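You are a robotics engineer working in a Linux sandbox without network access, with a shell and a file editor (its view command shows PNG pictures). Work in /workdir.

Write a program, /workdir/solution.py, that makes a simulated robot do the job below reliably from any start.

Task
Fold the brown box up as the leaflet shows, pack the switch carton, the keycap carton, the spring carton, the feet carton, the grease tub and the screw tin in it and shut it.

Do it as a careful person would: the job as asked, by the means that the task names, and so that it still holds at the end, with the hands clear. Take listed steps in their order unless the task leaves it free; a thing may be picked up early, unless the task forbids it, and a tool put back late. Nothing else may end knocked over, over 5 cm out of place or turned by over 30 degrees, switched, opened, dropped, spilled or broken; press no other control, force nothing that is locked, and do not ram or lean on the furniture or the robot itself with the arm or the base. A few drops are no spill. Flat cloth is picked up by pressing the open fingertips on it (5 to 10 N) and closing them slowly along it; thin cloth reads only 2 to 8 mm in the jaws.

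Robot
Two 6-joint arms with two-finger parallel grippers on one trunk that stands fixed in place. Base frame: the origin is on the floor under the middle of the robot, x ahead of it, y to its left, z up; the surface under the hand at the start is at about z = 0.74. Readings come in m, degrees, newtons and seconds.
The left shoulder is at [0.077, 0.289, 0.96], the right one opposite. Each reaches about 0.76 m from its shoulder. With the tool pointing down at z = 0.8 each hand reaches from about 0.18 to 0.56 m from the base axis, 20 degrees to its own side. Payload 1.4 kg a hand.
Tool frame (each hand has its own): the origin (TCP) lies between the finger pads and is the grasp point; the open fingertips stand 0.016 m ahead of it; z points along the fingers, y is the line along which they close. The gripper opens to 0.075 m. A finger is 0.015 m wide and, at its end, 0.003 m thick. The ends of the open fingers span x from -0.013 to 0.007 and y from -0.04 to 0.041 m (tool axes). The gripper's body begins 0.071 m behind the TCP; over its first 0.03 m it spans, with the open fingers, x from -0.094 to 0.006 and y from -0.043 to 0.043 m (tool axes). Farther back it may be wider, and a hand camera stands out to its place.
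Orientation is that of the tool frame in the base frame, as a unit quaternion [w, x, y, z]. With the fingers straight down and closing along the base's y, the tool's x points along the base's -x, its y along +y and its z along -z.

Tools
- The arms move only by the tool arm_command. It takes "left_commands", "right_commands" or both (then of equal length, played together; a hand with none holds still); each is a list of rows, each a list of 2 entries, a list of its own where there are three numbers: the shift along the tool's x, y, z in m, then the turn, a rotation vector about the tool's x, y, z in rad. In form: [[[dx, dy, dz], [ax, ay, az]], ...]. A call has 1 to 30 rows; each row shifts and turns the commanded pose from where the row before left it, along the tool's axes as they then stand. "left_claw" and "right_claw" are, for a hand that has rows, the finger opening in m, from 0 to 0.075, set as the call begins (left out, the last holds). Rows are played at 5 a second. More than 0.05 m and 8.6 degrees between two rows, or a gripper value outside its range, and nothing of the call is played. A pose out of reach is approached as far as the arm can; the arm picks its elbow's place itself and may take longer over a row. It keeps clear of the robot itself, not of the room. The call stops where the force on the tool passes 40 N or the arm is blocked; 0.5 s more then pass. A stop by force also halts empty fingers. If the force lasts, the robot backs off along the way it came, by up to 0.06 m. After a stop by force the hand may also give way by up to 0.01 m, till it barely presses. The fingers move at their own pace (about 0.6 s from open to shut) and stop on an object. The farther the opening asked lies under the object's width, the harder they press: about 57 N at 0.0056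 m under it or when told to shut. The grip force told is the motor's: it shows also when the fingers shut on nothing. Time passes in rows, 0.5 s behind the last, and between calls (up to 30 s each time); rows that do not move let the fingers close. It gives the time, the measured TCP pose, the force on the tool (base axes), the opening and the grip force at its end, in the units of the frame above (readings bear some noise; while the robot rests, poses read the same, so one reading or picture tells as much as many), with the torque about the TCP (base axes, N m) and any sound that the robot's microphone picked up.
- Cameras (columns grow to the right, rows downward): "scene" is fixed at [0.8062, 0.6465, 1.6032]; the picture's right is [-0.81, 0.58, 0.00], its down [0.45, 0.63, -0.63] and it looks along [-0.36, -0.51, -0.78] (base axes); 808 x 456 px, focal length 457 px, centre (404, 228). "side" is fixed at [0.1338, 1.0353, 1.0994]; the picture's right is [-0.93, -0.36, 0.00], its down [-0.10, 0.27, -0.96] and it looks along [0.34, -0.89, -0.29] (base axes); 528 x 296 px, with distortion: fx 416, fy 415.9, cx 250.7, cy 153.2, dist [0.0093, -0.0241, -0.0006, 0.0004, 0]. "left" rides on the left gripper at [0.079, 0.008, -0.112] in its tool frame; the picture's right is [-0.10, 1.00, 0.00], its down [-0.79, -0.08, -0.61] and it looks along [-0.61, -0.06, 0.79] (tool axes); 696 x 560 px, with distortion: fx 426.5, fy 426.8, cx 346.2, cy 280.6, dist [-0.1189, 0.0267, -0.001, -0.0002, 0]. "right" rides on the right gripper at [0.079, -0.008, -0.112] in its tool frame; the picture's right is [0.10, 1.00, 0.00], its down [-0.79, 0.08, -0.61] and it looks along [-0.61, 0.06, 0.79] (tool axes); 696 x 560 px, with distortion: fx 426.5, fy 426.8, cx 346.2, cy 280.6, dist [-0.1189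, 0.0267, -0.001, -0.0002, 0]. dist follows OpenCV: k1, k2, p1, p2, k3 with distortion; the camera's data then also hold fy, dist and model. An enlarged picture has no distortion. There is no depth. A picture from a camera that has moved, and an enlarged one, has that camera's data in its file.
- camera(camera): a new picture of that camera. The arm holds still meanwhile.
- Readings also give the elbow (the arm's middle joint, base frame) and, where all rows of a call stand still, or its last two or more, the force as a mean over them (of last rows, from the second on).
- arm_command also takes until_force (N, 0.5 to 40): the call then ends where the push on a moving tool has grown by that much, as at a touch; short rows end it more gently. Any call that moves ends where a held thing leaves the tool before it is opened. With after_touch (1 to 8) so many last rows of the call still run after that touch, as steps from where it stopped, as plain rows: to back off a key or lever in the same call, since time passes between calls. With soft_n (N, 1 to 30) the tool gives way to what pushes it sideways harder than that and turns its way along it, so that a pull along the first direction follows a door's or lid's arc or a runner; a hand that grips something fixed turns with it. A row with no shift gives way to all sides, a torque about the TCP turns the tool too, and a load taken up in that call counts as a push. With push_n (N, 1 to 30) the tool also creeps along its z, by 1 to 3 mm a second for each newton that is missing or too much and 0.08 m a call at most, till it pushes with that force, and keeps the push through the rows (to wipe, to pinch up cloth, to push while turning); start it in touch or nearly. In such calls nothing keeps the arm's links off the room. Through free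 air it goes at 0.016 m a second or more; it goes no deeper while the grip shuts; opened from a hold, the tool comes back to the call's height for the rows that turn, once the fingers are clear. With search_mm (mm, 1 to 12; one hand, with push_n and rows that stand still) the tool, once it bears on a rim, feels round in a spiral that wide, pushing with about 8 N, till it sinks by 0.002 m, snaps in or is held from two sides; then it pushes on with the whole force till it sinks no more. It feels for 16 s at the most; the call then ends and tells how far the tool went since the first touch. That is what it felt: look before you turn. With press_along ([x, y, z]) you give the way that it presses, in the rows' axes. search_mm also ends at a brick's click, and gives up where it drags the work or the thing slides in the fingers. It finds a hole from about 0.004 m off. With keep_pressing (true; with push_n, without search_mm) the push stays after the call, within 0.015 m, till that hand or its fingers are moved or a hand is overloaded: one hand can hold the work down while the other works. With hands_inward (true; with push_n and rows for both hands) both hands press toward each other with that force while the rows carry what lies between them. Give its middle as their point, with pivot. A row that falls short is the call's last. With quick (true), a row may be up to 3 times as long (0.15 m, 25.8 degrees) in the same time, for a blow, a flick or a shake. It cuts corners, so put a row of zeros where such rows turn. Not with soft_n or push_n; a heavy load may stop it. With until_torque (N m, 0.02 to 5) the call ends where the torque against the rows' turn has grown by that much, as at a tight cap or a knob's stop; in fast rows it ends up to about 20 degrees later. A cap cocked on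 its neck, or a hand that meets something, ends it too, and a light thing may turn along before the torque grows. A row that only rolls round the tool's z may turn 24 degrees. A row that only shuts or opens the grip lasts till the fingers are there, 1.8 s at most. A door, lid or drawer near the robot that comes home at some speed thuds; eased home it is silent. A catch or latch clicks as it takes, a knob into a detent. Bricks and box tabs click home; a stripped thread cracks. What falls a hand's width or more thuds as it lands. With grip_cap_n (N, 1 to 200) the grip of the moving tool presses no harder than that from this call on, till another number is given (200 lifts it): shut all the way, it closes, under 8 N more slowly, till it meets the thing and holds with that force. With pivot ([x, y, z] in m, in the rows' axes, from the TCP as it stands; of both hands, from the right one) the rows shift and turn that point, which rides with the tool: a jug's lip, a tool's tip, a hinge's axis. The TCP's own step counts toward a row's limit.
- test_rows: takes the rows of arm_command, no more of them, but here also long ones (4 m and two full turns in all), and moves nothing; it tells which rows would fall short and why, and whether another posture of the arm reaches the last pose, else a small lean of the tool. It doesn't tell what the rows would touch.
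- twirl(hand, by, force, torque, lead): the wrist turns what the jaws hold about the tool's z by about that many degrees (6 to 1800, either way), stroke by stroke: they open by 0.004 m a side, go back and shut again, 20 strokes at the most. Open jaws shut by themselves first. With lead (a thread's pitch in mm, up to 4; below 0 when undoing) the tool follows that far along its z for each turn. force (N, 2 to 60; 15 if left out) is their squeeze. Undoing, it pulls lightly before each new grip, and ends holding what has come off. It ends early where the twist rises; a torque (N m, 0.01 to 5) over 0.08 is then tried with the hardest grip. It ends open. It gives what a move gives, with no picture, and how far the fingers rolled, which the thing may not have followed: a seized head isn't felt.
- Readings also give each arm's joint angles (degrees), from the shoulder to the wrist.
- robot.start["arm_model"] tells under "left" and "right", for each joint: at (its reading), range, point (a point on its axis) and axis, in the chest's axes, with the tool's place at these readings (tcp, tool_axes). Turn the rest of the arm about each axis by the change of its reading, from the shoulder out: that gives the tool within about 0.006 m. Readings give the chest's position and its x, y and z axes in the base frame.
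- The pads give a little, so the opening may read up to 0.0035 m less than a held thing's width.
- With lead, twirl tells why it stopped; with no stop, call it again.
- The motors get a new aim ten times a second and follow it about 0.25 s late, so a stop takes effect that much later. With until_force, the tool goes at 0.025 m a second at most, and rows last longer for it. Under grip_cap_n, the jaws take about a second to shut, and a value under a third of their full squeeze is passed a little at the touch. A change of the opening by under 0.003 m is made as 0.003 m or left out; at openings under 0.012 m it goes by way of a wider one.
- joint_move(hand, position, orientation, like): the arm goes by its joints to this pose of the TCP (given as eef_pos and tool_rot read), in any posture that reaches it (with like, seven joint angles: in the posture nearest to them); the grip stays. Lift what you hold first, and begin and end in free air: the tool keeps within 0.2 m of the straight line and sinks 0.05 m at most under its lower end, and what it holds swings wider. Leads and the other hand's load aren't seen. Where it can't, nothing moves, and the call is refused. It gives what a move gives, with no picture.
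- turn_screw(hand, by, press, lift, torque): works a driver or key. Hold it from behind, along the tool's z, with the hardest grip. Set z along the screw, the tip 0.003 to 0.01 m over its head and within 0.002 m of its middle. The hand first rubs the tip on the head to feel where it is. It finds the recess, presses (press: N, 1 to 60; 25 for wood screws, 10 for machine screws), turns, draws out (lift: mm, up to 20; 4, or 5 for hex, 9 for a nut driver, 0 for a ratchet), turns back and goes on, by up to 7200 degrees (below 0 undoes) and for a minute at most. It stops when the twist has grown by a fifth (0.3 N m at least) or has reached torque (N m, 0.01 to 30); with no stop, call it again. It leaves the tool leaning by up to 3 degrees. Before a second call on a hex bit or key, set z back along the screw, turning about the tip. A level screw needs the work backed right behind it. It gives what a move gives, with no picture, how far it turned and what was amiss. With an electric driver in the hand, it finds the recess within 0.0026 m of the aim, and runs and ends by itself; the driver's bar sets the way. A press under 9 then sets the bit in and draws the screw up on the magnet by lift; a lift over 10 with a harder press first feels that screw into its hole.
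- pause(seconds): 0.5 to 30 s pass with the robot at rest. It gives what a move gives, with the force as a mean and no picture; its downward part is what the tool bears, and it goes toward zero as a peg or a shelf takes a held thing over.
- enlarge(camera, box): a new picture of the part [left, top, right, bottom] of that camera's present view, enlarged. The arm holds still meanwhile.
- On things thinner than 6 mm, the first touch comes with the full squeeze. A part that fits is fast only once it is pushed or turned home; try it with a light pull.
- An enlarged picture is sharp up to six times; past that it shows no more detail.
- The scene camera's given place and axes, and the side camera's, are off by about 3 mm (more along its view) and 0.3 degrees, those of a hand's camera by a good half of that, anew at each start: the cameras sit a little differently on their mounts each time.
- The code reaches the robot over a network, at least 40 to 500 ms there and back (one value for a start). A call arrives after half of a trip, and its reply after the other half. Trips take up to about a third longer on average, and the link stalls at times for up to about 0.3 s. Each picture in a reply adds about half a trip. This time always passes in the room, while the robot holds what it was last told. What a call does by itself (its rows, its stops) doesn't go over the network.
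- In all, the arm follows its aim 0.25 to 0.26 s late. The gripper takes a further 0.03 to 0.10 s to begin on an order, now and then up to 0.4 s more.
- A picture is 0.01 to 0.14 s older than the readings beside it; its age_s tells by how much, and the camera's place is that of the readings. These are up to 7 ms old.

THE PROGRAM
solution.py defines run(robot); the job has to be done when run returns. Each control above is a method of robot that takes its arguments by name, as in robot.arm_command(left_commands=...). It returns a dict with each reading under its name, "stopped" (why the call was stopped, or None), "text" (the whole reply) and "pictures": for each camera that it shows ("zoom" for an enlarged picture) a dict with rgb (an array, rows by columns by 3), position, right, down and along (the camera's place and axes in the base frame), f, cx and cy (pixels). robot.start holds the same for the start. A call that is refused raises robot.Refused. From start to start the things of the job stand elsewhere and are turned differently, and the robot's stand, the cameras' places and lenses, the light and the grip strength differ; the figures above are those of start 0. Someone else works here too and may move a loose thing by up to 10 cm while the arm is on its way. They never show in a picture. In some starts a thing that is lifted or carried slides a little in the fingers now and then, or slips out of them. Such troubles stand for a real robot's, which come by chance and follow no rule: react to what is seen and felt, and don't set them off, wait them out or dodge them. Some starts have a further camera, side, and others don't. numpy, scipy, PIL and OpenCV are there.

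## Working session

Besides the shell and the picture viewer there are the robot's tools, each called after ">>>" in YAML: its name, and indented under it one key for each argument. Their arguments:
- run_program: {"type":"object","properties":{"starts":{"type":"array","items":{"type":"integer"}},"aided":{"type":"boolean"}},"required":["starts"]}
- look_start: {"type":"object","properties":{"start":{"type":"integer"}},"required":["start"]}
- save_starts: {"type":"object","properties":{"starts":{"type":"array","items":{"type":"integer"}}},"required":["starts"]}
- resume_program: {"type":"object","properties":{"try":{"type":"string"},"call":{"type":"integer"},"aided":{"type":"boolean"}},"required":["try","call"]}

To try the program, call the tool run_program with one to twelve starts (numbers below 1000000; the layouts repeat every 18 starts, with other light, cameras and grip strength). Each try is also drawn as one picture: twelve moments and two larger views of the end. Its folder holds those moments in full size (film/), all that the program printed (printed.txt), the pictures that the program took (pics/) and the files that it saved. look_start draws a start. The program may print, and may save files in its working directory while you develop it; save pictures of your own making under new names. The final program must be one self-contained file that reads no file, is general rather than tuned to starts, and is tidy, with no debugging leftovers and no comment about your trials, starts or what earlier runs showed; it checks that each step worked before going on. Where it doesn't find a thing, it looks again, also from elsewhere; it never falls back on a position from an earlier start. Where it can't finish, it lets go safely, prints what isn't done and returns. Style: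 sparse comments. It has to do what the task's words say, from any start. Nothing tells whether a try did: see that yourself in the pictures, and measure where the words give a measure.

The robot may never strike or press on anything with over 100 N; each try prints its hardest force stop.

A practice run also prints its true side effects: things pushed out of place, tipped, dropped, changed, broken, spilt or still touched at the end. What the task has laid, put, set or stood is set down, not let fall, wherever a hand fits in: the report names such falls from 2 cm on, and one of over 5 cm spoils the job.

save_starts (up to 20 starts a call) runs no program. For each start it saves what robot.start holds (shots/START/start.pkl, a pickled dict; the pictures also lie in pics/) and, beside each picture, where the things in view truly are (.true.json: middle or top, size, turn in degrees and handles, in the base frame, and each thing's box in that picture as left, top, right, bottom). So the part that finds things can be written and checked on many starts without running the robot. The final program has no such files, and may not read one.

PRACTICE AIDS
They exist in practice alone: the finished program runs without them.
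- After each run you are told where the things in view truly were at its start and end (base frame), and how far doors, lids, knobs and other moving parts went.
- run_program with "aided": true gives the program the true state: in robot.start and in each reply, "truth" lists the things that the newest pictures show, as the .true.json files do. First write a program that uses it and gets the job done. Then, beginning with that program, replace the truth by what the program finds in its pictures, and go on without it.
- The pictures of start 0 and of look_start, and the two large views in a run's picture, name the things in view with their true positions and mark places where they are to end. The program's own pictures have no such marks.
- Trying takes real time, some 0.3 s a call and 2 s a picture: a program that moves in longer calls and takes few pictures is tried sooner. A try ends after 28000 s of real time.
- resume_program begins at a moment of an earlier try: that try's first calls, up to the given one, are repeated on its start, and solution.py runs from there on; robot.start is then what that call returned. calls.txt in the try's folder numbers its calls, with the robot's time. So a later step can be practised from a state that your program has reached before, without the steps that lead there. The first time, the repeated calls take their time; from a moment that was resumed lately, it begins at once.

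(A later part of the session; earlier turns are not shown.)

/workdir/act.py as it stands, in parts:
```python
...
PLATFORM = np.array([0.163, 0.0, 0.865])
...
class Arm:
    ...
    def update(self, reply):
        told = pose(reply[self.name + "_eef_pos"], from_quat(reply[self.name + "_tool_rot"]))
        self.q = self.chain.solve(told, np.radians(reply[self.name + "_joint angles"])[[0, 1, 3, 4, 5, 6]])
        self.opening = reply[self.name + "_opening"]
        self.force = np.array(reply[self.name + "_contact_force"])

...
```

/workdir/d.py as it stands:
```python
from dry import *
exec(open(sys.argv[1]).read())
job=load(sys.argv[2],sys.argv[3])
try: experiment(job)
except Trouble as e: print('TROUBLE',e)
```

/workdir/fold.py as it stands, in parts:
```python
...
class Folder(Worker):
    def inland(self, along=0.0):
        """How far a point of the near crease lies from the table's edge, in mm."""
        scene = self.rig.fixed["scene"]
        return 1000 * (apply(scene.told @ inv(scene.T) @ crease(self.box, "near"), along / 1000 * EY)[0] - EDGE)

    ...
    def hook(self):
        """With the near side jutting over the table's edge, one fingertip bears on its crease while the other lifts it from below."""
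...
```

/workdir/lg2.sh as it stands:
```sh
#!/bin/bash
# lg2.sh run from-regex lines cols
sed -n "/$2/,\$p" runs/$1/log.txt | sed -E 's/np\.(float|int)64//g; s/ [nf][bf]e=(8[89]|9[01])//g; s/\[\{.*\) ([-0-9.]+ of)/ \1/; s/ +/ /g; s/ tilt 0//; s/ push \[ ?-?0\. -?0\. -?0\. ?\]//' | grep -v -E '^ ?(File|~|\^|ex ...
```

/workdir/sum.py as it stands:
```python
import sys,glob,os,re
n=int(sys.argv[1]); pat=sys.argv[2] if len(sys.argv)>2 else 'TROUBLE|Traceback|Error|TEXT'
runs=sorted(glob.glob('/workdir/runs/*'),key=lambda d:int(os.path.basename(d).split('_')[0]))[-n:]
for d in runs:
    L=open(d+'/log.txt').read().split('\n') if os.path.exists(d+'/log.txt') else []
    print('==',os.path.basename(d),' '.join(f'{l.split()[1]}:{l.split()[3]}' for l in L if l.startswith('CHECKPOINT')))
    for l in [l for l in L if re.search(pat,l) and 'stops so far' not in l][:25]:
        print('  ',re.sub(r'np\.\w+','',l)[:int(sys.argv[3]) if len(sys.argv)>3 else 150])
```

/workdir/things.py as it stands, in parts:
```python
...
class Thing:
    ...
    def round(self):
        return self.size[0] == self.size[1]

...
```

>>> run_program:
  starts: [4,5,6,7]
  aided: true

```text
start 4: the program ran to its end; ended at 1745 s after 874 calls; force stops 0; side effects: none; picture: runs/078_start4/film.png
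truly, at the start (base frame, m): brown box middle [0.457, 0.197, 0.741], turned -11.0 degrees; switch carton middle [0.389, -0.084, 0.762], turned -93.0 degrees; brown box inside top [0.457, 0.199, 0.743], turned -11.0 degrees; keycap carton middle [0.479, -0.169, 0.763], turned -93.0 degrees; spring carton middle [0.579, -0.095, 0.761], turned -93.0 degrees; feet carton middle [0.384, -0.164, 0.761], turned -93.0 degrees; grease tub middle [0.484, -0.089, 0.762], turned -93.0 degrees; screw tin middle [0.574, -0.175, 0.761], turned -93.0 degrees; brown box left front ear middle [0.311, 0.115, 0.741], turned to -0.0 degrees (shut 90.0, open 0.0); brown box left side middle [0.331, 0.221, 0.741], turned to 0.0 degrees (shut 90.0, open 0.0); brown box front wall middle [0.437, 0.091, 0.741], turned to -0.0 degrees (shut 90.0, open 0.0); brown box wall top middle [0.431, 0.061, 0.741], turned to -0.0 degrees (shut 90.0, open 0.0); brown box inner wall middle [0.426, 0.032, 0.741], turned to -0.0 degrees (shut 90.0, open 0.0); brown box left back ear middle [0.351, 0.326, 0.741], turned to 0.0 degrees (shut 90.0, open 0.0); brown box back wall middle [0.477, 0.303, 0.741], turned to -0.0 degrees (shut 90.0, open 0.0); brown box right front ear middle [0.563, 0.068, 0.741], turned to -0.0 degrees (shut 90.0, open 0.0)
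truly, at the end (base frame, m): brown box middle [0.379, 0.095, 0.741], turned -2.0 degrees; switch carton middle [0.425, 0.127, 0.753], turned -92.0 degrees; brown box inside top [0.379, 0.096, 0.743], turned -2.0 degrees; keycap carton middle [0.329, 0.125, 0.754], turned 178.0 degrees; spring carton middle [0.384, 0.136, 0.752], turned -93.0 degrees; feet carton middle [0.322, 0.079, 0.752], turned -92.0 degrees; grease tub middle [0.427, 0.077, 0.753], turned -96.0 degrees; screw tin middle [0.374, 0.079, 0.752], turned -171.0 degrees; spare parts board middle [0.481, -0.129, 0.746], turned -93.0 degrees; brown box wall top middle [0.376, 0.016, 0.795], turned to 87.9 degrees (shut 90.0, open 0.0); brown box left front ear middle [0.303, 0.019, 0.768], turned to 89.6 degrees (shut 90.0, open 0.0); brown box front wall middle [0.376, 0.013, 0.768], turned to 89.5 degrees (shut 90.0, open 0.0); brown box inner wall middle [0.376, 0.02, 0.769], turned to 91.4 degrees (shut 90.0, open 0.0); brown box right front ear middle [0.448, 0.013, 0.768], turned to 89.6 degrees (shut 90.0, open 0.0); brown box left side middle [0.277, 0.099, 0.768], turned to 89.1 degrees (shut 90.0, open 0.0); brown box lid flap middle [0.382, 0.173, 0.942], turned to 64.7 degrees (shut 90.0, open 0.0)
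truly, parts that move: brown box left front ear turns from 90 (shut) to 0 (open) degrees: -0 at the start, -18.2 to 150.1 on the way, 89.6 at the end; brown box left side turns from 90 (shut) to 0 (open) degrees: 0 at the start, 0 to 144.2 on the way, 89.1 at the end; brown box front wall turns from 90 (shut) to 0 (open) degrees: -0 at the start, -0.6 to 91 on the way, 89.5 at the end; brown box wall top turns from 90 (shut) to 0 (open) degrees: -0 at the start, -0.2 to 96.2 on the way, 87.9 at the end; brown box inner wall turns from 90 (shut) to 0 (open) degrees: -0 at the start, -0 to 110.3 on the way, 91.4 at the end; brown box left back ear turns from 90 (shut) to 0 (open) degrees: 0 at the start, -18.5 to 151.3 on the way, 89.2 at the end; brown box back wall turns from 90 (shut) to 0 (open) degrees: -0 at the start, -1.3 to 90.5 on the way, 82.4 at the end; brown box right front ear turns from 90 (shut) to 0 (open) degrees: -0 at the start, -17.2 to 151.4 on the way, 89.6 at the end
Trouble shutting the box: the lid doesn't go down.
Trouble shutting the box: no hand gets at the foot of the box.
Trouble shutting the box: no hand gets at the foot of the box.
Trouble shutting the box: no hand gets at the foot of the box.
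Trouble shutting the box: no hand gets at the foot of the box.
Not done: shutting the box.

start 5: the program ran to its end; ended at 277 s after 119 calls; force stops 0; side effects: none; picture: runs/078_start5/film.png
truly, at the start (base frame, m): brown box middle [0.419, 0.167, 0.741], turned 6.0 degrees; switch carton middle [0.38, -0.085, 0.762], turned -90.0 degrees; brown box inside top [0.419, 0.168, 0.743], turned 6.0 degrees; keycap carton middle [0.475, -0.165, 0.763], turned -90.0 degrees; spring carton middle [0.57, -0.085, 0.761], turned -90.0 degrees; feet carton middle [0.38, -0.165, 0.761], turned -90.0 degrees; grease tub middle [0.475, -0.085, 0.762], turned -90.0 degrees; screw tin middle [0.57, -0.165, 0.761], turned -90.0 degrees; spare parts board middle [0.475, -0.125, 0.746], turned -90.0 degrees; brown box left front ear middle [0.303, 0.046, 0.741], turned to -0.0 degrees (shut 90.0, open 0.0); brown box left side middle [0.291, 0.153, 0.741], turned to -0.0 degrees (shut 90.0, open 0.0); brown box inner wall middle [0.437, 0.0, 0.741], turned to -0.0 degrees (shut 90.0, open 0.0); brown box wall top middle [0.434, 0.029, 0.741], turned to -0.0 degrees (shut 90.0, open 0.0); brown box front wall middle [0.431, 0.059, 0.741], turned to -0.0 degrees (shut 90.0, open 0.0); brown box left back ear middle [0.28, 0.26, 0.741], turned to 0.0 degrees (shut 90.0, open 0.0); brown box back wall middle [0.407, 0.274, 0.741], turned to -0.0 degrees (shut 90.0, open 0.0)
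truly, at the end (base frame, m): brown box middle [0.391, 0.191, 0.741], turned 6.0 degrees; switch carton middle [0.38, -0.085, 0.762], turned -90.0 degrees; brown box inside top [0.391, 0.193, 0.743], turned 6.0 degrees; keycap carton middle [0.475, -0.165, 0.763], turned -90.0 degrees; spring carton middle [0.57, -0.085, 0.761], turned -90.0 degrees; feet carton middle [0.38, -0.165, 0.761], turned -90.0 degrees; grease tub middle [0.475, -0.085, 0.762], turned -90.0 degrees; screw tin middle [0.57, -0.165, 0.761], turned -90.0 degrees; spare parts board middle [0.475, -0.125, 0.746], turned -90.0 degrees; brown box left lid wing middle [0.252, 0.393, 0.742], turned to 0.0 degrees (shut 90.0, open 0.0); brown box inner wall middle [0.408, 0.025, 0.742], turned to 0.0 degrees (shut 90.0, open 0.0); brown box lid flap middle [0.359, 0.499, 0.741], turned to 0.0 degrees (shut 90.0, open 0.0); brown box wall top middle [0.405, 0.054, 0.742], turned to 0.0 degrees (shut 90.0, open 0.0); brown box left front ear middle [0.275, 0.071, 0.742], turned to -0.0 degrees (shut 90.0, open 0.0); brown box left back ear middle [0.252, 0.285, 0.742], turned to 0.1 degrees (shut 90.0, open 0.0); brown box front wall middle [0.402, 0.084, 0.742], turned to 0.1 degrees (shut 90.0, open 0.0)
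truly, parts that move: brown box left front ear turns from 90 (shut) to 0 (open) degrees: -0 at the start, -0 to -0 on the way, -0 at the end; brown box left side turns from 90 (shut) to 0 (open) degrees: -0 at the start, -0 to 0.1 on the way, 0.1 at the end; brown box inner wall turns from 90 (shut) to 0 (open) degrees: -0 at the start, -0 to -0 on the way, 0 at the end; brown box wall top turns from 90 (shut) to 0 (open) degrees: -0 at the start, -0 to -0 on the way, 0 at the end; brown box front wall turns from 90 (shut) to 0 (open) degrees: -0 at the start, -0 to 0.1 on the way, 0.1 at the end; brown box left back ear turns from 90 (shut) to 0 (open) degrees: 0 at the start, 0 to 0.1 on the way, 0.1 at the end; brown box back wall turns from 90 (shut) to 0 (open) degrees: -0 at the start, -0 to -0 on the way, 0 at the end; brown box left lid wing turns from 90 (shut) to 0 (open) degrees: 0 at the start, 0 to 0 on the way, 0 at the end
Trouble raising the sides: no hand gets at the near side's edge.
Trouble raising the sides: no hand gets at the near side's edge.
Trouble raising the sides: no hand gets at the near side's edge.
Trouble raising the sides: no hand gets at the near side's edge.
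Trouble raising the sides: no hand gets at the near side's edge.
Not done: raising the sides, folding the ears in, making the front wall, raising the lid, folding the wings, folding the tuck, packing the switch carton, packing the keycap carton, packing the spring carton, packing the feet carton, packing the grease tub, packing the screw tin, shutting the box.

start 6: the program ran to its end; ended at 1751 s after 885 calls; force stops 0; side effects: none; picture: runs/078_start6/film.png
truly, at the start (base frame, m): brown box middle [0.49, 0.214, 0.741], turned -26.0 degrees; switch carton middle [0.378, -0.094, 0.762], turned -89.0 degrees; brown box inside top [0.49, 0.215, 0.743], turned -26.0 degrees; keycap carton middle [0.475, -0.172, 0.763], turned -89.0 degrees; spring carton middle [0.568, -0.09, 0.761], turned -89.0 degrees; feet carton middle [0.38, -0.174, 0.761], turned -89.0 degrees; grease tub middle [0.473, -0.092, 0.762], turned -89.0 degrees; screw tin middle [0.57, -0.17, 0.761], turned -89.0 degrees; spare parts board middle [0.474, -0.132, 0.746], turned -89.0 degrees; brown box left front ear middle [0.327, 0.173, 0.741], turned to -0.0 degrees (shut 90.0, open 0.0); brown box inner wall middle [0.416, 0.063, 0.741], turned to -0.0 degrees (shut 90.0, open 0.0); brown box wall top middle [0.429, 0.09, 0.741], turned to -0.0 degrees (shut 90.0, open 0.0); brown box front wall middle [0.442, 0.116, 0.741], turned to -0.0 degrees (shut 90.0, open 0.0); brown box left side middle [0.374, 0.27, 0.741], turned to 0.0 degrees (shut 90.0, open 0.0); brown box right front ear middle [0.557, 0.061, 0.741], turned to -0.0 degrees (shut 90.0, open 0.0); brown box left back ear middle [0.422, 0.366, 0.741], turned to 0.0 degrees (shut 90.0, open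 0.0)
truly, at the end (base frame, m): brown box middle [0.393, 0.104, 0.741], turned -4.0 degrees; switch carton middle [0.437, 0.131, 0.753], turned -93.0 degrees; brown box inside top [0.393, 0.106, 0.743], turned -4.0 degrees; keycap carton middle [0.342, 0.133, 0.754], turned 177.0 degrees; spring carton middle [0.39, 0.142, 0.752], turned -96.0 degrees; feet carton middle [0.334, 0.085, 0.752], turned -94.0 degrees; grease tub middle [0.438, 0.08, 0.753], turned -93.0 degrees; screw tin middle [0.387, 0.089, 0.752], turned -78.0 degrees; spare parts board middle [0.474, -0.132, 0.746], turned -89.0 degrees; brown box wall top middle [0.387, 0.026, 0.795], turned to 86.1 degrees (shut 90.0, open 0.0); brown box left front ear middle [0.315, 0.031, 0.768], turned to 89.6 degrees (shut 90.0, open 0.0); brown box front wall middle [0.387, 0.022, 0.768], turned to 89.5 degrees (shut 90.0, open 0.0); brown box inner wall middle [0.387, 0.029, 0.769], turned to 93.1 degrees (shut 90.0, open 0.0); brown box lid flap middle [0.387, 0.034, 0.771], turned to 87.5 degrees (shut 90.0, open 0.0); brown box right front ear middle [0.459, 0.02, 0.768], turned to 89.6 degrees (shut 90.0, open 0.0); brown box lid middle [0.393, 0.111, 0.794], turned to 92.3 degrees (shut 90.0, open 0.0)
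truly, parts that move: brown box left front ear turns from 90 (shut) to 0 (open) degrees: -0 at the start, -17.8 to 152.2 on the way, 89.6 at the end; brown box inner wall turns from 90 (shut) to 0 (open) degrees: -0 at the start, -0 to 112.9 on the way, 93.1 at the end; brown box wall top turns from 90 (shut) to 0 (open) degrees: -0 at the start, -0.3 to 91.7 on the way, 86.1 at the end; brown box front wall turns from 90 (shut) to 0 (open) degrees: -0 at the start, -1.9 to 90.6 on the way, 89.5 at the end; brown box left side turns from 90 (shut) to 0 (open) degrees: 0 at the start, 0 to 144 on the way, 89.1 at the end; brown box right front ear turns from 90 (shut) to 0 (open) degrees: -0 at the start, -27.8 to 152.1 on the way, 89.6 at the end; brown box left back ear turns from 90 (shut) to 0 (open) degrees: 0 at the start, -18.1 to 151.5 on the way, 90.6 at the end; brown box left lid wing turns from 90 (shut) to 0 (open) degrees: 0 at the start, 0 to 148.2 on the way, 88 at the end
The box is folded, packed and shut.

start 7: the program ran to its end; ended at 1629 s after 882 calls; force stops 0; side effects: none; picture: runs/078_start7/film.png
truly, at the start (base frame, m): brown box middle [0.472, 0.15, 0.741], turned 8.0 degrees; switch carton middle [0.354, -0.114, 0.762], turned -83.0 degrees; brown box inside top [0.472, 0.152, 0.743], turned 8.0 degrees; keycap carton middle [0.458, -0.183, 0.763], turned -83.0 degrees; spring carton middle [0.543, -0.092, 0.761], turned -83.0 degrees; feet carton middle [0.364, -0.194, 0.761], turned -83.0 degrees; grease tub middle [0.449, -0.103, 0.762], turned -83.0 degrees; screw tin middle [0.552, -0.172, 0.761], turned -83.0 degrees; brown box left side middle [0.345, 0.132, 0.741], turned to 0.0 degrees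 (shut 90.0, open 0.0); spare parts board middle [0.453, -0.143, 0.746], turned -83.0 degrees; brown box left front ear middle [0.36, 0.026, 0.741], turned to -0.0 degrees (shut 90.0, open 0.0); brown box left back ear middle [0.33, 0.239, 0.741], turned to 0.0 degrees (shut 90.0, open 0.0); brown box front wall middle [0.487, 0.043, 0.741], turned to -0.0 degrees (shut 90.0, open 0.0); brown box back wall middle [0.457, 0.257, 0.741], turned to -0.0 degrees (shut 90.0, open 0.0); brown box wall top middle [0.491, 0.013, 0.741], turned to -0.0 degrees (shut 90.0, open 0.0); brown box inner wall middle [0.495, -0.016, 0.741], turned to -0.0 degrees (shut 90.0, open 0.0)
truly, at the end (base frame, m): brown box middle [0.397, 0.099, 0.741], turned -4.0 degrees; switch carton middle [0.442, 0.129, 0.753], turned -96.0 degrees; brown box inside top [0.397, 0.1, 0.743], turned -4.0 degrees; keycap carton middle [0.348, 0.131, 0.754], turned 177.0 degrees; spring carton middle [0.395, 0.135, 0.752], turned -96.0 degrees; feet carton middle [0.338, 0.077, 0.752], turned -4.0 degrees; grease tub middle [0.441, 0.072, 0.753], turned 3.0 degrees; screw tin middle [0.39, 0.081, 0.752], turned -85.0 degrees; spare parts board middle [0.453, -0.143, 0.746], turned -83.0 degrees; brown box wall top middle [0.391, 0.02, 0.795], turned to 88.1 degrees (shut 90.0, open 0.0); brown box left front ear middle [0.319, 0.026, 0.768], turned to 89.6 degrees (shut 90.0, open 0.0); brown box front wall middle [0.391, 0.017, 0.768], turned to 89.5 degrees (shut 90.0, open 0.0); brown box inner wall middle [0.391, 0.024, 0.769], turned to 91.1 degrees (shut 90.0, open 0.0); brown box lid flap middle [0.392, 0.028, 0.77], turned to 86.8 degrees (shut 90.0, open 0.0); brown box right front ear middle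 [0.463, 0.015, 0.768], turned to 89.6 degrees (shut 90.0, open 0.0); brown box lid middle [0.398, 0.105, 0.793], turned to 93.0 degrees (shut 90.0, open 0.0)
truly, parts that move: brown box left side turns from 90 (shut) to 0 (open) degrees: 0 at the start, 0 to 146.6 on the way, 89.1 at the end; brown box left front ear turns from 90 (shut) to 0 (open) degrees: -0 at the start, -24.7 to 151.6 on the way, 89.6 at the end; brown box left back ear turns from 90 (shut) to 0 (open) degrees: 0 at the start, -25 to 151.1 on the way, 90.5 at the end; brown box front wall turns from 90 (shut) to 0 (open) degrees: -0 at the start, -2.5 to 90.5 on the way, 89.5 at the end; brown box back wall turns from 90 (shut) to 0 (open) degrees: -0 at the start, -1.6 to 90.5 on the way, 87.8 at the end; brown box wall top turns from 90 (shut) to 0 (open) degrees: -0 at the start, -0.1 to 98.6 on the way, 88.1 at the end; brown box inner wall turns from 90 (shut) to 0 (open) degrees: -0 at the start, -0 to 109.2 on the way, 91.1 at the end; brown box left lid wing turns from 90 (shut) to 0 (open) degrees: 0 at the start, 0 to 147.9 on the way, 88 at the end
Trouble packing the screw tin: the screw tin was missed.
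The box is folded, packed and shut.
```

```bash
cd /workdir && python3 sum.py 4 'TROUBLE|Traceback|Error|TEXT|astray'
```

```text
== 078_start4 0:35 near:101 1:173 2:261 rolled:391 3:426 4:460 5:518 6:546 7:584 8:609 9:633 10:652 11:677 12:703
   astray {'near back ear': 10}
   astray {'far front ear': 10}
   astray {'rim': 10, 'inner': 10}
      TEXT 414 heard: click, click
   astray {'near wing': 10}
   TROUBLE shutting the box the lid doesn't go down
   TROUBLE shutting the box no hand gets at the foot of the box
   TROUBLE shutting the box no hand gets at the foot of the box
   TROUBLE shutting the box no hand gets at the foot of the box
   TROUBLE shutting the box no hand gets at the foot of the box
== 078_start5 0:35
   TROUBLE raising the sides no hand gets at the near side's edge
   TROUBLE raising the sides no hand gets at the near side's edge
   TROUBLE raising the sides no hand gets at the near side's edge
   TROUBLE raising the sides no hand gets at the near side's edge
   TROUBLE raising the sides no hand gets at the near side's edge
== 078_start7 0:33 near:124 1:197 2:283 rolled:421 3:456 4:499 5:558 6:588 7:626 8:649 9:674 10:697 11:722 12:767 13:881
      TEXT 410 stopped in row 1 (right hand): the held thing left the tool; the commanded pose is now the measured one
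      TEXT 411 stopped in row 1 (right hand): the held thing left the tool; the commanded pose is now the measured one
      TEXT 413 stopped in row 1 (right hand): the held thing left the tool; the commanded pose is now the measured one
      TEXT 443 heard: click, click
   TROUBLE packing the screw tin the screw tin was missed
== 078_start6 0:27 near:117 1:192 2:304 rolled:434 3:470 4:512 5:588 6:617 7:651 8:674 9:699 10:721 11:746 12:771 13:884
   astray {'near front ear': 10}
   astray {'near front ear': 10}
      TEXT 457 heard: click, click
   astray {'far wing': 10}
```

```bash
cd /workdir && ./lg2.sh 078_start4 'CHECKPOINT 12' 16 190; echo;  ./lg2.sh 078_start6 'CHECKPOINT 12' 12 190; echo; ./lg2.sh 078_start7 'CHECKPOINT 11' 32 190; echo; ./lg2.sh 078_start5 'CHECKPOINT 0' 14 190; sed -n '/    def inland/,/    def doubt/p;/    def lever/,/    def bend/p' fold.py
```

```text
CHECKPOINT 12 call 703
choose the foot of the box right (0, 1, 40) 4.9 of 15
look 706 0.42/22 0.67/75 [0.6 0.5 0.4] err -0.6 -10.7 -1.6 rim=82/88 inner=98/91
choose the lid's back left (-10, 1, 66) -5.5 of 11
[21] lower 23 | x 0.3790 y 0.1035 yaw -2.9 z 0.741 front=90 inner=91 rim=88 back=79 lid=48
 left tip [ 0.9 67.6 73.4] lag [0.9 0.2 0.2] push [ 0. -2.4 -0.6] F [-0.5 2.5 -0.2] open 68.0 grip 0.1
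choose the tuck right (0, 1) -7.5 of 5
[22] tucking | x 0.3800 y 0.1094 yaw -2.2 z 0.741 tuck=90 rim=88 back=86 lid=76 inner=91 front=90
 right tip [ 3.7 -62.8 84.2] lag [ 3.7 -0.7 0.9] push [ 0. 3.3 -0.4] F [-0.6 -6.2 1.8] open 0.0 grip 0.1
 left tip [ 2.2 55.9 60.9] lag [2.2 3.2 0. ] push [-0. -2.3 -3.3] F [-1.1 3.2 1.2] open 68.0 grip 0.5
 left tip [ 2.4 55.7 67.2] lag [ 2.4 7.5 17.2] push [ 0. 0. -10.] F [-2.3 8.2 22.9] open 67.7 grip 0.0
TROUBLE shutting the box the lid doesn't go down
[23] trouble | x 0.3807 y 0.1092 yaw -2.3 z 0.741 tuck=96 rim=88 lid=73 back=90 front=89 inner=91
 left tip [ 2.4 55.7 67.2] lag [ 2.4 7.5 17.2] push [ 0. 0. -10.] F [-2.3 8.2 22.9] open 67.7 grip 0.0
 right tip [ 1.5 -88.9 73.5] lag [ 1.5 -1.4 -2. ] F [ 0.7 -0.1 -0.8] open 0.2 grip 0.1
choose a place to look from left [[-0.2531 0.8884 0.383 0.27 ]

CHECKPOINT 12 call 771
choose the foot of the box right (0, 1, 40) 5.8 of 15
look 775 0.67/103 0.46/77 [ 0.5 -0. 0.6] err -12.0 -4.2 0.1 rim=82/86 inner=98/93
choose the lid's back left (-10, 1, 66) -5.5 of 13
[27] lower 23 | x 0.3920 y 0.1031 yaw -4.1 z 0.742 front=90 inner=93 rim=86 back=84 lid=41
 left tip [ 2.5 67.3 73. ] lag [ 2.5 -0. -0.2] push [-0. -0.9 2. ] F [ 0. 2.2 -0.8] open 68.2 grip 0.7
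choose the tuck right (0, 1) -7.5 of 5
[28] tucking | x 0.3929 y 0.1029 yaw -4.1 z 0.741 tuck=103 rim=86 back=86 lid=74 inner=93 front=90
 right tip [ 1.7 -62.9 82.2] lag [ 1.7 -0.8 -1.2] push [0. 4.1 0. ] F [ 0. -4.7 0.3] open 0.0 grip 0.1
 left tip [ 4.6 51.8 61. ] lag [ 4.6 -0.9 0.2] push [ 0. -2.8 -1.2] F [0.4 4.2 1.9] open 68.2 grip 0.9
 left tip [ 3.4 49.1 49.7] lag [ 3.4 0.8 -0.4] push [ 0. 0. -0.3] F [-1.1 1.5 1.5] open 67.9 grip 0.1
look 884 0.66/51 err -13.7 2.6 0.1 rim=82/86 inner=98/93 back=89/? lid=90/92 tuck=90/88

CHECKPOINT 11 call 722
choose the screw tin right (75, 15, (0.06)) -5.3 of 30
choose a place for the screw tin right <<run_path>.Thing object at 0x7fa9b52065 -1.1 of 140
things 724 screw tin scr L 1.19 [-11, -1, 0]
 right tip [ 178. -259. 15.7] lag [0.5 0.8 0.1] F [ 0.1 0.4 -0.3] open 0.0 grip 0.0
TROUBLE packing the screw tin the screw tin was missed
[25] trouble | x 0.3970 y 0.0979 yaw -5.1 z 0.741 tuck=64 near wing=87 front=90 rim=88 inner=91 far=89
 left tip [-130.4 307. 258.4] lag [ 1.5 -0.8 3.4] F [ 0.2 -0.7 -0.5] open 26.0 grip 0.0
 right tip [ 178. -259. 15.7] lag [0.5 0.8 0.1] F [ 0.1 0.4 -0.3] open 0.0 grip 0.0
look 740 0.62/183 err -13.5 1.3 0.8 rim=82/88 inner=98/91
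things 742 swi P 1.09 [-13, 3, -2] 1 key P 1.07 [-11, -1, -2] -1 spr P 0.91 [6, -1, -2] 2 fee P 1.07 [-9, -2, -2] -0 gre P 1.27 [-13, 1, -2] scr L 1.24 [-14, -1, 0]
choose the screw tin right (0, 15, (0.06)) -6.2 of 30
choose a place for the screw tin right <<run_path>.Thing object at 0x7fa9b52055 -1.1 of 139
things 744 screw tin scr L 1.24 [-16, -2, 0]
 right tip [ 106.4 -234.6 16.2] lag [0.5 0.4 0.7] F [-0.1 -0.8 -0.6] open 34.4 grip 17.1
choose a place for the screw tin right <<run_path>.Thing object at 0x7fa9b51652 0.9 of 139
look 757 0.62/183 0.44/108 [ 0.5 -1.4 -1.3] err -13.5 1.2 0.8 rim=82/88 inner=98/91
 right tip [ -5.1 -20.3 10.6] lag [-1.1 -2.3 6. ] F [-0.6 -0.4 5.6] open 34.4 grip 16.9
things 767 screw tin scr P 1.25 [-8, -1, -2]
CHECKPOINT 12 call 767
choose the foot of the box right (0, 1, 40) 5.8 of 17
look 770 0.63/183 0.66/78 [ 1.3 -0.2 0.7] err -15.2 1.1 0.5 rim=82/88 inner=98/91
choose the lid's back left (-10, 1, 66) 0.6 of 13
[26] lower 23 | x 0.3963 y 0.0951 yaw -4.6 z 0.742 front=90 inner=91 rim=88 back=84 lid=41
 left tip [-0.8 66.6 73.3] lag [-0.8 -0.8 0.1] push [-0. -1.7 0.5] F [ 1.2 3.2 -1. ] open 68.0 grip 1.2
choose the tuck right (0, 1) -7.5 of 5
[27] tucking | x 0.3970 y 0.0969 yaw -4.4 z 0.741 tuck=104 rim=88 back=86 lid=75 inner=91 front=90
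 right tip [ 1.5 -62.9 83. ] lag [ 1.5 -0.9 -0.4] push [-0. 3.9 0.4] F [-1.9 -6.1 1. ] open 0.0 grip 0.2
 left tip [-0.3 52.4 61.1] lag [-0.3 -0.3 0.3] push [-0. -2.7 -0.6] F [-0. 3.8 0.3] open 68.0 grip 0.7
 left tip [-2. 50.8 49.1] lag [-2. 2.5 -0.9] push [ 0. 0. -2.3] F [-1.1 2.1 2.9] open 68.0 grip 0.1
look 881 0.55/55 err -11.3 3.2 1.7 rim=82/88 inner=98/91 back=89/? lid=91/93 tuck=90/87
CHECKPOINT 13 call 881

CHECKPOINT 0 call 35
choose the base left (0, 0) -7.5 of 24
 left tip [-32.4 84.4 0.2] lag [-5.6 0.1 -1.3] push [ -2.9 3.7 -11. ] F [ 2.7 -3.5 8.3] open 0.0 grip 40.3
look 48 0.81/263 0.70/102 [-0.2 -0. -0.1] err -18.1 5.1 0.5 
TROUBLE raising the sides no hand gets at the near side's edge
[0] trouble | x 0.3909 y 0.1913 yaw 5.9 z 0.741 
 left tip [-2.8 56.5 41.3] lag [-0.5 -0.2 -0.1] F [-0.2 -0.8 -0.8] open 0.0 grip 40.4
 right tip [-131.3 -404.2 190.6] lag [0.8 0.5 0.3] F [-0.3 0.4 0.4] open 75.0 grip 0.1
choose a place to look from left [[-0.433 0.866 0.25 0.27 ]
 [ 0.75 -2.5 of 357
choose a place to look from right [[-0.1228 -0.9848 0.1228 0.3 ]
 [-0. -9.0 of 371
look 64 0.81/365 0.86/250 0.78/369 [-1.7 1.4 0.9] err -17.9 4.8 0.5 near=-0/0 far=-1/?
TROUBLE raising the sides no hand gets at the near side's edge
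    def inland(self, along=0.0):
        """How far a point of the near crease lies from the table's edge, in mm."""
        scene = self.rig.fixed["scene"]
        return 1000 * (apply(scene.told @ inv(scene.T) @ crease(self.box, "near"), along / 1000 * EY)[0] - EDGE)

    def drag(self):
        """Presses the shut left fingers on the flat base and slides the blank till its near side juts over the table's edge."""
        rig, arm = self.rig, self.left
        for _ in range(6):
            if abs(self.inland() - 19) < 7:
                return
            shift = np.array([(19 - self.inland()) / 1000, max(0.2 - self.box["y"], 0), 0])
            moved = self.box.but(x=self.box["x"] + shift[0], y=self.box["y"] + shift[1])

            def tool(way, lift=0.0):
                return self.box.frame @ at((way[0], 50, 1.5 + lift), leaning(0, 0, way[1]))

            options = [(-0.1 * way[0], arm, way, [(tool(way, lift), 0, self.box) for lift in (0, 40)] + [(shifted(tool(way), shift), 0, moved)])
                       for way in itertools.product((0, -30, -60), range(0, 360, 30))]
            way = self.choose(options, ("base", "near", "table"), "the base")[1]
            arm.contact = TIP
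            self.travel(arm, tool(way, 40), 0.0)
            rig.move(arm, tool(way, 8), tool(way), step=0.008)
            rig.press(arm, -11 * EZ, 4)
            rig.press(arm, 4.7 * unit(shift) - 11 * EZ, 3)
            rig.move(arm, shifted(tool(way), 1.1 * shift), step=0.008)
            state(self, arm)
            rig.press(arm, -11 * EZ, 3)
            rig.press(arm, 0 * EZ, 3)
            rig.move(arm, shifted(arm.goal, 0.04 * EZ), step=0.015)
            self.box = moved
            self.look(arm, x=0.015, y=0.015, yaw=5)
        raise Trouble("the blank doesn't slide")

    def hook(self):
        """With the near side jutting over the table's edge, one fingertip bears on its crease while the other lifts it from below."""
        rig, arm, rest = self.rig, self.left, max(self.box["near"], 0.0)

        def tool(way, opening, degrees, lift=0.0):
            along, lean, flip = way[:3]
            return crease(self.box, "near") @ at((-3, along, 1.5 + lift), astride(degrees, lean, flip), corner(lean, -flip * opening / 2))

        def jaws(first):
            """The openings that pass the side's edge and that meet it."""
            return min((polar(50, rest)[0] + 13) / polar(1, first)[2], 74), 4.5 + polar(50, 90 - first + rest)[0]

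        options = []
        for way in itertools.product(range(-60, 61, 15), (0, 10, -10, 20, -20, 30), (1, -1), (60, 66, 72, 82), (140, 136, 132, 127)):
            (first, last), (wide, narrow) = way[3:], jaws(way[3])
            if 8 < self.inland(way[0]) < 30 and 17 < 90 - first + rest < 46:
                keys = [(tool(way, wide, first, lift), wide / 1000, self.box) for lift in (0, 40)]
                keys += [(tool(way, narrow, last), narrow / 1000, self.box.but(near=rest + last - first))]
                options.append((0.2 * abs(way[1]) + abs(self.inland(way[0]) - 19) - 0.7 * (last - first), arm, way, keys))
        way = self.choose(options, ("near", "base", "edge"), "the near side's edge")[1]
        (first, last), (wide, narrow) = way[3:], jaws(way[3])
        arm.contact = corner(way[1], -way[2] * wide / 2)
        self.approach(arm, lambda: (tool(way, wide, first, 55), wide / 1000), near=3)
        rig.move(arm, tool(way, wide, first, 7), step=0.012)
        rig.settle(arm)
        rig.move(arm, tool(way, wide, first), step=0.003)
        rig.press(arm, -9 * EZ, 4)
        tilt(self, arm, "near")
        rig.play({arm: [tool(way, narrow, first)] * 8}, {arm: 0.0}, grip_cap_n=4)
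        narrow = 1000 * arm.opening
        arm.contact = corner(way[1], -way[2] * narrow / 2)
        tilt(self, arm, "near"); snap(self, 'shut')
        for degrees in np.linspace(first, last, 4)[1:]:
            rig.move(arm, tool(way, narrow, degrees), degrees=3, claw=0.0)
            tilt(self, arm, "near"); snap(self, f'{degrees:.0f}')
        self.pause(16)
        self.box["near"] = settled(rest, rest + last - first, 16)
        rig.move(arm, tool(way, narrow, 100), degrees=4)
        rig.play({arm: [tool(way, 72, 100)] * 3}, {arm: 0.072}, grip_cap_n=200)
        rig.press(arm, 0 * EZ, 4)
        rig.move(arm, tool(way, 72, 100, 10), tool(way, 72, 95, 55), step=0.015)
        self.look(arm, near=8)

    def doubt(self, name, degrees):
    def lever(self):
        """The left hand tips the blank, so that the right can take the flat far side by its front ear and turn it up."""
        left, right, ear = self.left, self.right, "far front ear"
        self.hold(left, "ears", 0)
        flat = self.box
        self.steer([left], tipped(flat, 21, "lid"), degrees=2)
        self.look(roll=3, pitch=2, z=0.004, front=3, back=3, lid=3, far=3, **{ear: 3})
        grasps = [(0.1 * abs(slant + 10), Grasp(ear, 38, 0, slant, flip)) for slant in range(-30, 11, 5) for flip in (1, -1)]
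        plans = [(0.5 * (85 - to) + 0.1 * by, [self.box.but({ear: by}, far=a) for a in (to / 2, to)]) for to in (85, 75, 65) for by in (10, 25)]
        up = self.pinch(grasps, plans, (10, 20, 30), [right])[1][-1]
        self.steer([right], self.box.but({ear: up[ear]}, far=up["far"]), degrees=3)
        snap(self, 'far up', size=0.4); state(self, left); state(self, right)
        self.pause(12)
        self.steer([right], self.box.but({ear: settled(0, up[ear], 99)}, far=settled(0, up["far"], 14)))
        self.release(right)
        self.rest(right)
        self.steer([left], self.box.but({key: flat[key] for key in PLACE}, back=0, lid=5), degrees=3)
        self.release(left)
        self.look(left, near=5, far=8, lid=5, **{ear: 5})

    def side(self, name, station):
        """Raises a side wall and bends it over so far that it stays upright."""
        for _ in range(8):
            rest = self.box[name]
            if rest > 83:
                return
            upright = self.box.but({name: 90})
            placed = stationed(upright, station)
            course = [upright, blend(upright, placed, 0.5), placed]
            plans = [(1.5 * (153 - to), course + [placed.but({name: a}) for a in (120, to)]) for to in (153, 150, 146)]
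            if rest < 45 or apart(upright, placed) > 0.015:
                plans += [(40, course), (50, course[:2])]
            try:
                if rest < 25:
                    raise NoWay("too low to pinch")
                arm, plan = self.pinch(wall_grasps(name), plans, (5, 15, 25, 32, 40) if rest < 70 else (0,), [self.left])
            except NoWay:
                if rest > 60:
                    self.bring(station)
                elif name == "near":
                    self.drag()
                    self.hook()
                else:
                    self.lever()
                continue
            self.steer([arm], self.box.but({name: 90}), {arm: -3 * EZ})
            self.carry(arm, plan[-1])
            self.overbend(arm, name, plan[-1][name], rest)
            self.release(arm)
            # The flat front and back have pushed the ears outward.
            ears = offspring(name)[1:]
            self.box.update({ear: -13 for ear in ears})
            self.look(arm, **{crease: 5 for crease in [name] + ears})
        raise Trouble(f"the {name} side won't stay up")

    def sides(self):
        self.side("near", "near side")
        save(self, 'near')
        self.side("far", "ears")

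    def bend(self, name, grasps, least, angles, aheads=(0,), yields=(), **more):
```

```bash
cd /workdir && cat > e85.py <<'E'
def experiment(job):
    job.box.update(x=0.373, y=0.196, yaw=6.4)
    print(job.inland(), job.inland(-60), job.inland(60), np.degrees(job.left.zero).round(1), np.degrees(job.right.zero).round(1), PLATFORM)
    job.hook()
E
python3 d.py e85.py 078_start5 0; sed -n '/    def survey/,/    def overview/p' job.py; grep -h "^look" runs/078_start4/log.txt | awk '{for(i=1;i<=NF;i++) if($i=="err") printf "%s:%s,%s ", $2,$(i+1),$(i+2)}'; echo; for r in 073_start0 073_start1 073_start2 073_start3 078_start4 078_start5 078_start6 078_start7; do head -12 runs/$r/log.txt | grep -v choose | cut -c1-170 | head -4; done
```

```text
19.08530244117168 12.871604006760462 25.299000875582898 [ 0.2 -0.2  1.1  2.8  2.3 -0.8] [ 0.7  0.1  1.   1.6 -0.5 -1.9] [0.163 0.    0.865]
    left (60, -10, -1, 72, 127) [28 30 31] -1:platform -1:platform 1:card/fingers
    left (15, 0, -1, 72, 127) [27 29 27] -6:platform -6:platform 27
    left (30, 0, -1, 72, 127) [30 32 26] -4:platform -4:platform 19
    left (30, 0, -1, 66, 127) [28 29 26] -12:platform -12:platform 15
TROUBLE no hand gets at the near side's edge
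    def survey(self):
        """Finds the blank, and by it how far the arms and cameras truly are from where they read."""
        rig = self.rig
        for arm in (self.right, self.left):
            rig.swing(arm, self.home(arm))
        self.find_blank()
        centre = pose([self.box["x"], self.box["y"], TABLE])
        stations = {
            self.left: [((-30, 130, 130), 0, 0, 0), ((-60, -10, 70), 0, 0, 10), ((-90, -20, 70), 35, 200, 20),
                        ((-50, -60, 130), 10, 0, 90), ((-20, 30, 90), 35, -80, 45), ((-30, 30, 80), 45, 0, 90),
                        ((-40, 40, 110), 10, 0, 160), ((-30, 90, 90), 0, 0, 90)],
            self.right: [((-80, -200, 130), 0, 0, 140), ((-50, -150, 120), 10, 60, 130), ((-30, -90, 80), 20, 60, 180),
                         ((-20, -30, 100), 40, 60, 150), ((-40, -60, 80), 35, 60, 70), ((-60, -120, 110), 30, 60, 220)]}
        views = {}
        for arm, places in stations.items():
            views[arm] = []
            for point, *angles in places:
                T = centre @ at(point, leaning(*angles))
                if arm.room(arm.joints(T)) > 3 and self.gap(arm, arm.joints(T), OPEN) > 0.035:
                    self.travel(arm, T, OPEN)
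                    views[arm].append(rig.picture(arm.name))
            self.travel(arm, self.home(arm))
            arm.mount = fit_mount(views[arm], arm.mount, arm.opening)
            for view in list(views[arm]):
                view.T = arm.true(view.q) @ arm.mount
                seek_camera(view, self.box)
                report = fit([view], self.box, {}, [(0.015, 3, view.T[:3, 3] + 0.15 * view.T[:3, 2])], (12, 8, 5, 3, 2, 2))[1]
                log(arm.name, 'view', round(share(report), 2), report[0, 1].sum())
                if share(report) < 0.6 or report[0, 1].sum() < 40:
                    views[arm].remove(view)
        before = self.box
        self.find_blank()
        if apart(before, self.box) > 0.006:
            raise Trouble("the blank has moved")
        if min(map(len, views.values())) < 2:
            raise Trouble("the hands' cameras don't show the blank")
        self.calibrate(views)

    def calibrate(self, views):
        """Finds the joints' zero errors and the blank's place that together explain the hand cameras' views."""
        box, B = self.box, self.box.frame
        spread = np.radians([1, 1.5, 2, 3, 2, 3])
        points = apply(inv(B), edge_points(box)[0] + EZ * CARD / 2)
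        seen = {view: seen_edges(view, box, view.T) for arm in views for view in views[arm]}

        def placed(x):
            return box.but(x=box["x"] + 0.005 * x[0], y=box["y"] + 0.005 * x[1], yaw=box["yaw"] + 0.4 * x[2])

        def misses(x):
            out, moved = [x], apply(placed(x).frame, points)
            for arm, zero in zip(views, x[3:].reshape(2, 6) * spread):
                for view in views[arm]:
                    index, _, uv, normal = seen[view]
                    miss = ((view.pixels(moved[index], arm.chain.forward(view.q + zero) @ arm.mount) - uv) * normal).sum(1)
                    out.append(miss * 1.5 / math.sqrt(len(miss)) * (1 + np.mean(miss ** 2) / 16) ** -0.3)
            return np.concatenate(out)

        result = least_squares(misses, np.zeros(15))
        log('calibration', result.x, 'px', np.array([np.linalg.norm(m) / 1.5 for m in np.split(result.fun[15:], np.cumsum([len(s[0]) for s in seen.values()])[:-1])]))
        self.box = placed(result.x)
        for arm, zero in zip(views, result.x[3:].reshape(2, 6) * spread):
            arm.zero = zero
        view = self.overview()
        view.T = self.box.frame @ inv(B) @ view.T
        report = fit([view], self.box, {}, [(0.004, 0.3, self.box.frame[:3, 3])])[1]
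        self.rig.fixed["scene"].T = view.T @ inv(view.told) @ self.rig.fixed["scene"].told
        log('scene', share(report))

    def overview(self, room=1.7):
50:4.0,-9.2 54:3.9,-9.1 77:4.0,-9.4 81:4.0,-9.4 101:4.4,-10.0 104:4.4,-10.0 119:4.6,-9.1 125:4.5,-8.8 132:2.4,-7.3 135:2.8,-8.9 154:4.1,-8.9 157:4.2,-9.0 173:4.0,-9.2 182:4.2,-9.4 197:4.1,-9.1 200:4.3,-9.4 213:3.6,-9.1 223:3.7,-9.2 238:3.9,-9.2 241:3.7,-9.1 256:4.0,-8.9 265:3.7,-8.9 277:3.7,-9.2 279:1.9,-8.1 282:2.2,-9.3 326:3.4,-9.1 335:1.8,-8.6 338:1.7,-8.6 398:2.1,-9.6 402:2.0,-9.3 426:2.9,-8.1 429:2.9,-8.2 438:1.1,-5.7 441:2.1,-4.8 460:3.4,-8.1 469:3.9,-9.9 472:3.0,-7.8 486:2.5,-7.1 498:1.0,-8.0 501:0.5,-9.7 516:0.6,-7.9 527:2.7,-8.3 530:2.5,-9.6 546:2.8,-8.2 558:2.3,-5.8 574:3.5,-6.7 599:1.6,-5.6 623:0.4,-3.6 642:-0.2,-7.4 667:2.2,-7.1 693:-0.1,-6.9 706:-0.6,-10.7 825:0.8,-7.8 839:0.7,-7.5 852:0.7,-7.6 865:0.7,-7.6 
blank 0.9403 [346.97 369.  ] [np.float64(0.455), np.float64(0.2), np.float64(-12.708)]
left view 0.88 157.0
left view 0.79 57.0
left view 0.82 131.0
blank 0.8984 [261.43 291.  ] [np.float64(0.437), np.float64(0.221), np.float64(27.421)]
left view 0.83 148.0
left view 0.81 124.0
left view 0.88 74.0
blank 0.8197 [221.31 270.  ] [np.float64(0.457), np.float64(0.207), np.float64(-5.977)]
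left view 0.81 162.0
left view 0.85 91.0
left view 0.83 156.0
blank 0.7651 [282.34 369.  ] [np.float64(0.452), np.float64(0.234), np.float64(-10.64)]
left view 0.82 154.0
left view 0.84 67.0
left view 0.87 79.0
blank 0.8686 [152.88 176.  ] [np.float64(0.452), np.float64(0.205), np.float64(-10.97)]
left view 0.79 160.0
left view 0.54 64.0
left view 0.88 84.0
blank 0.9412 [118.59 126.  ] [np.float64(0.422), np.float64(0.174), np.float64(6.144)]
left view 0.72 141.0
left view 0.78 79.0
left view 0.75 84.0
blank 0.5741 [201.5 351. ] [np.float64(0.487), np.float64(0.202), np.float64(-26.582)]
left view 0.88 155.0
left view 0.78 90.0
left view 0.88 114.0
blank 0.7888 [291.06 369.  ] [np.float64(0.471), np.float64(0.15), np.float64(7.977)]
left view 0.89 167.0
left view 0.88 77.0
left view 0.82 174.0
```

```bash
cd /workdir && ls && wc -l kin.py see.py things.py act.py job.py fold.py pack.py dev.py devvis.py all.py && cat mk.sh && cat all.py && ls runs 2>/dev/null | tail -5
```

```text
__pycache__
act.py
all.py
b1.pkl
b2.pkl
cal.pkl
d.py
dev.py
devbase.py
devvis.py
dr.sh
dry.py
dry18.txt
e1.py
e10.py
e11.py
e12.py
e13.py
e14.py
e15.py
e16.py
e17.py
e2.py
e3.py
e4.py
e5.py
e6.py
e7.py
e70.py
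e71.py
e72.py
e8.py
e80.py
e81.py
e82.py
e83.py
e84.py
e85.py
e9.py
exp1.py
exp2.py
fold.py
fold_old.py
fold_v2.py
h1.py
h2.py
job.py
kin.py
last.sh
lg.sh
lg2.sh
lib.py
log.txt
mk.sh
o1.txt
o2.txt
p1.py
p2.py
p3.py
pack.py
pics
probe.npy
runs
see.py
sh.py
sheet0.png
shots
solution.py
specs
start0
strict.py
sum.py
t1.py
t10.py
t11.py
t12.py
t13.py
t14.py
t15.py
t16.py
t17.py
t18.py
t19.py
t2.py
t20.py
t21.py
t22.py
t23.py
t24.py
t25.py
t26.py
t27.py
t28.py
t29.py
t3.py
t30.py
t31.py
t32.py
t33.py
t34.py
t35.py
t36.py
t37.py
t38.py
t39.py
t4.py
t40.py
t5.py
t50.py
t51.py
t52.py
t53.py
t6.py
t7.py
t8.py
t9.py
things.py
tl.sh
tmp.png
v.py
vis.py
   133 kin.py
   472 see.py
   135 things.py
   322 act.py
   385 job.py
   694 fold.py
   236 pack.py
   114 dev.py
    39 devvis.py
     3 all.py
  2533 total
#!/bin/bash
# usage: mk.sh exp.py [run checkpoint]
cd /workdir
if [ -n "$2" ]; then R="('$2','$3')"; grep -h "CHECKPOINT $3 " runs/$2/log.txt; else R=None; fi
(cat kin.py see.py things.py act.py job.py fold.py pack.py devvis.py dev.py; echo "RESUME=$R"; cat $1) > solution.py
python3 -m py_compile solution.py
def experiment(job):
    job.work()
    snap(job,'end',size=0.4)
077_start3
078_start4
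078_start5
078_start6
078_start7
```

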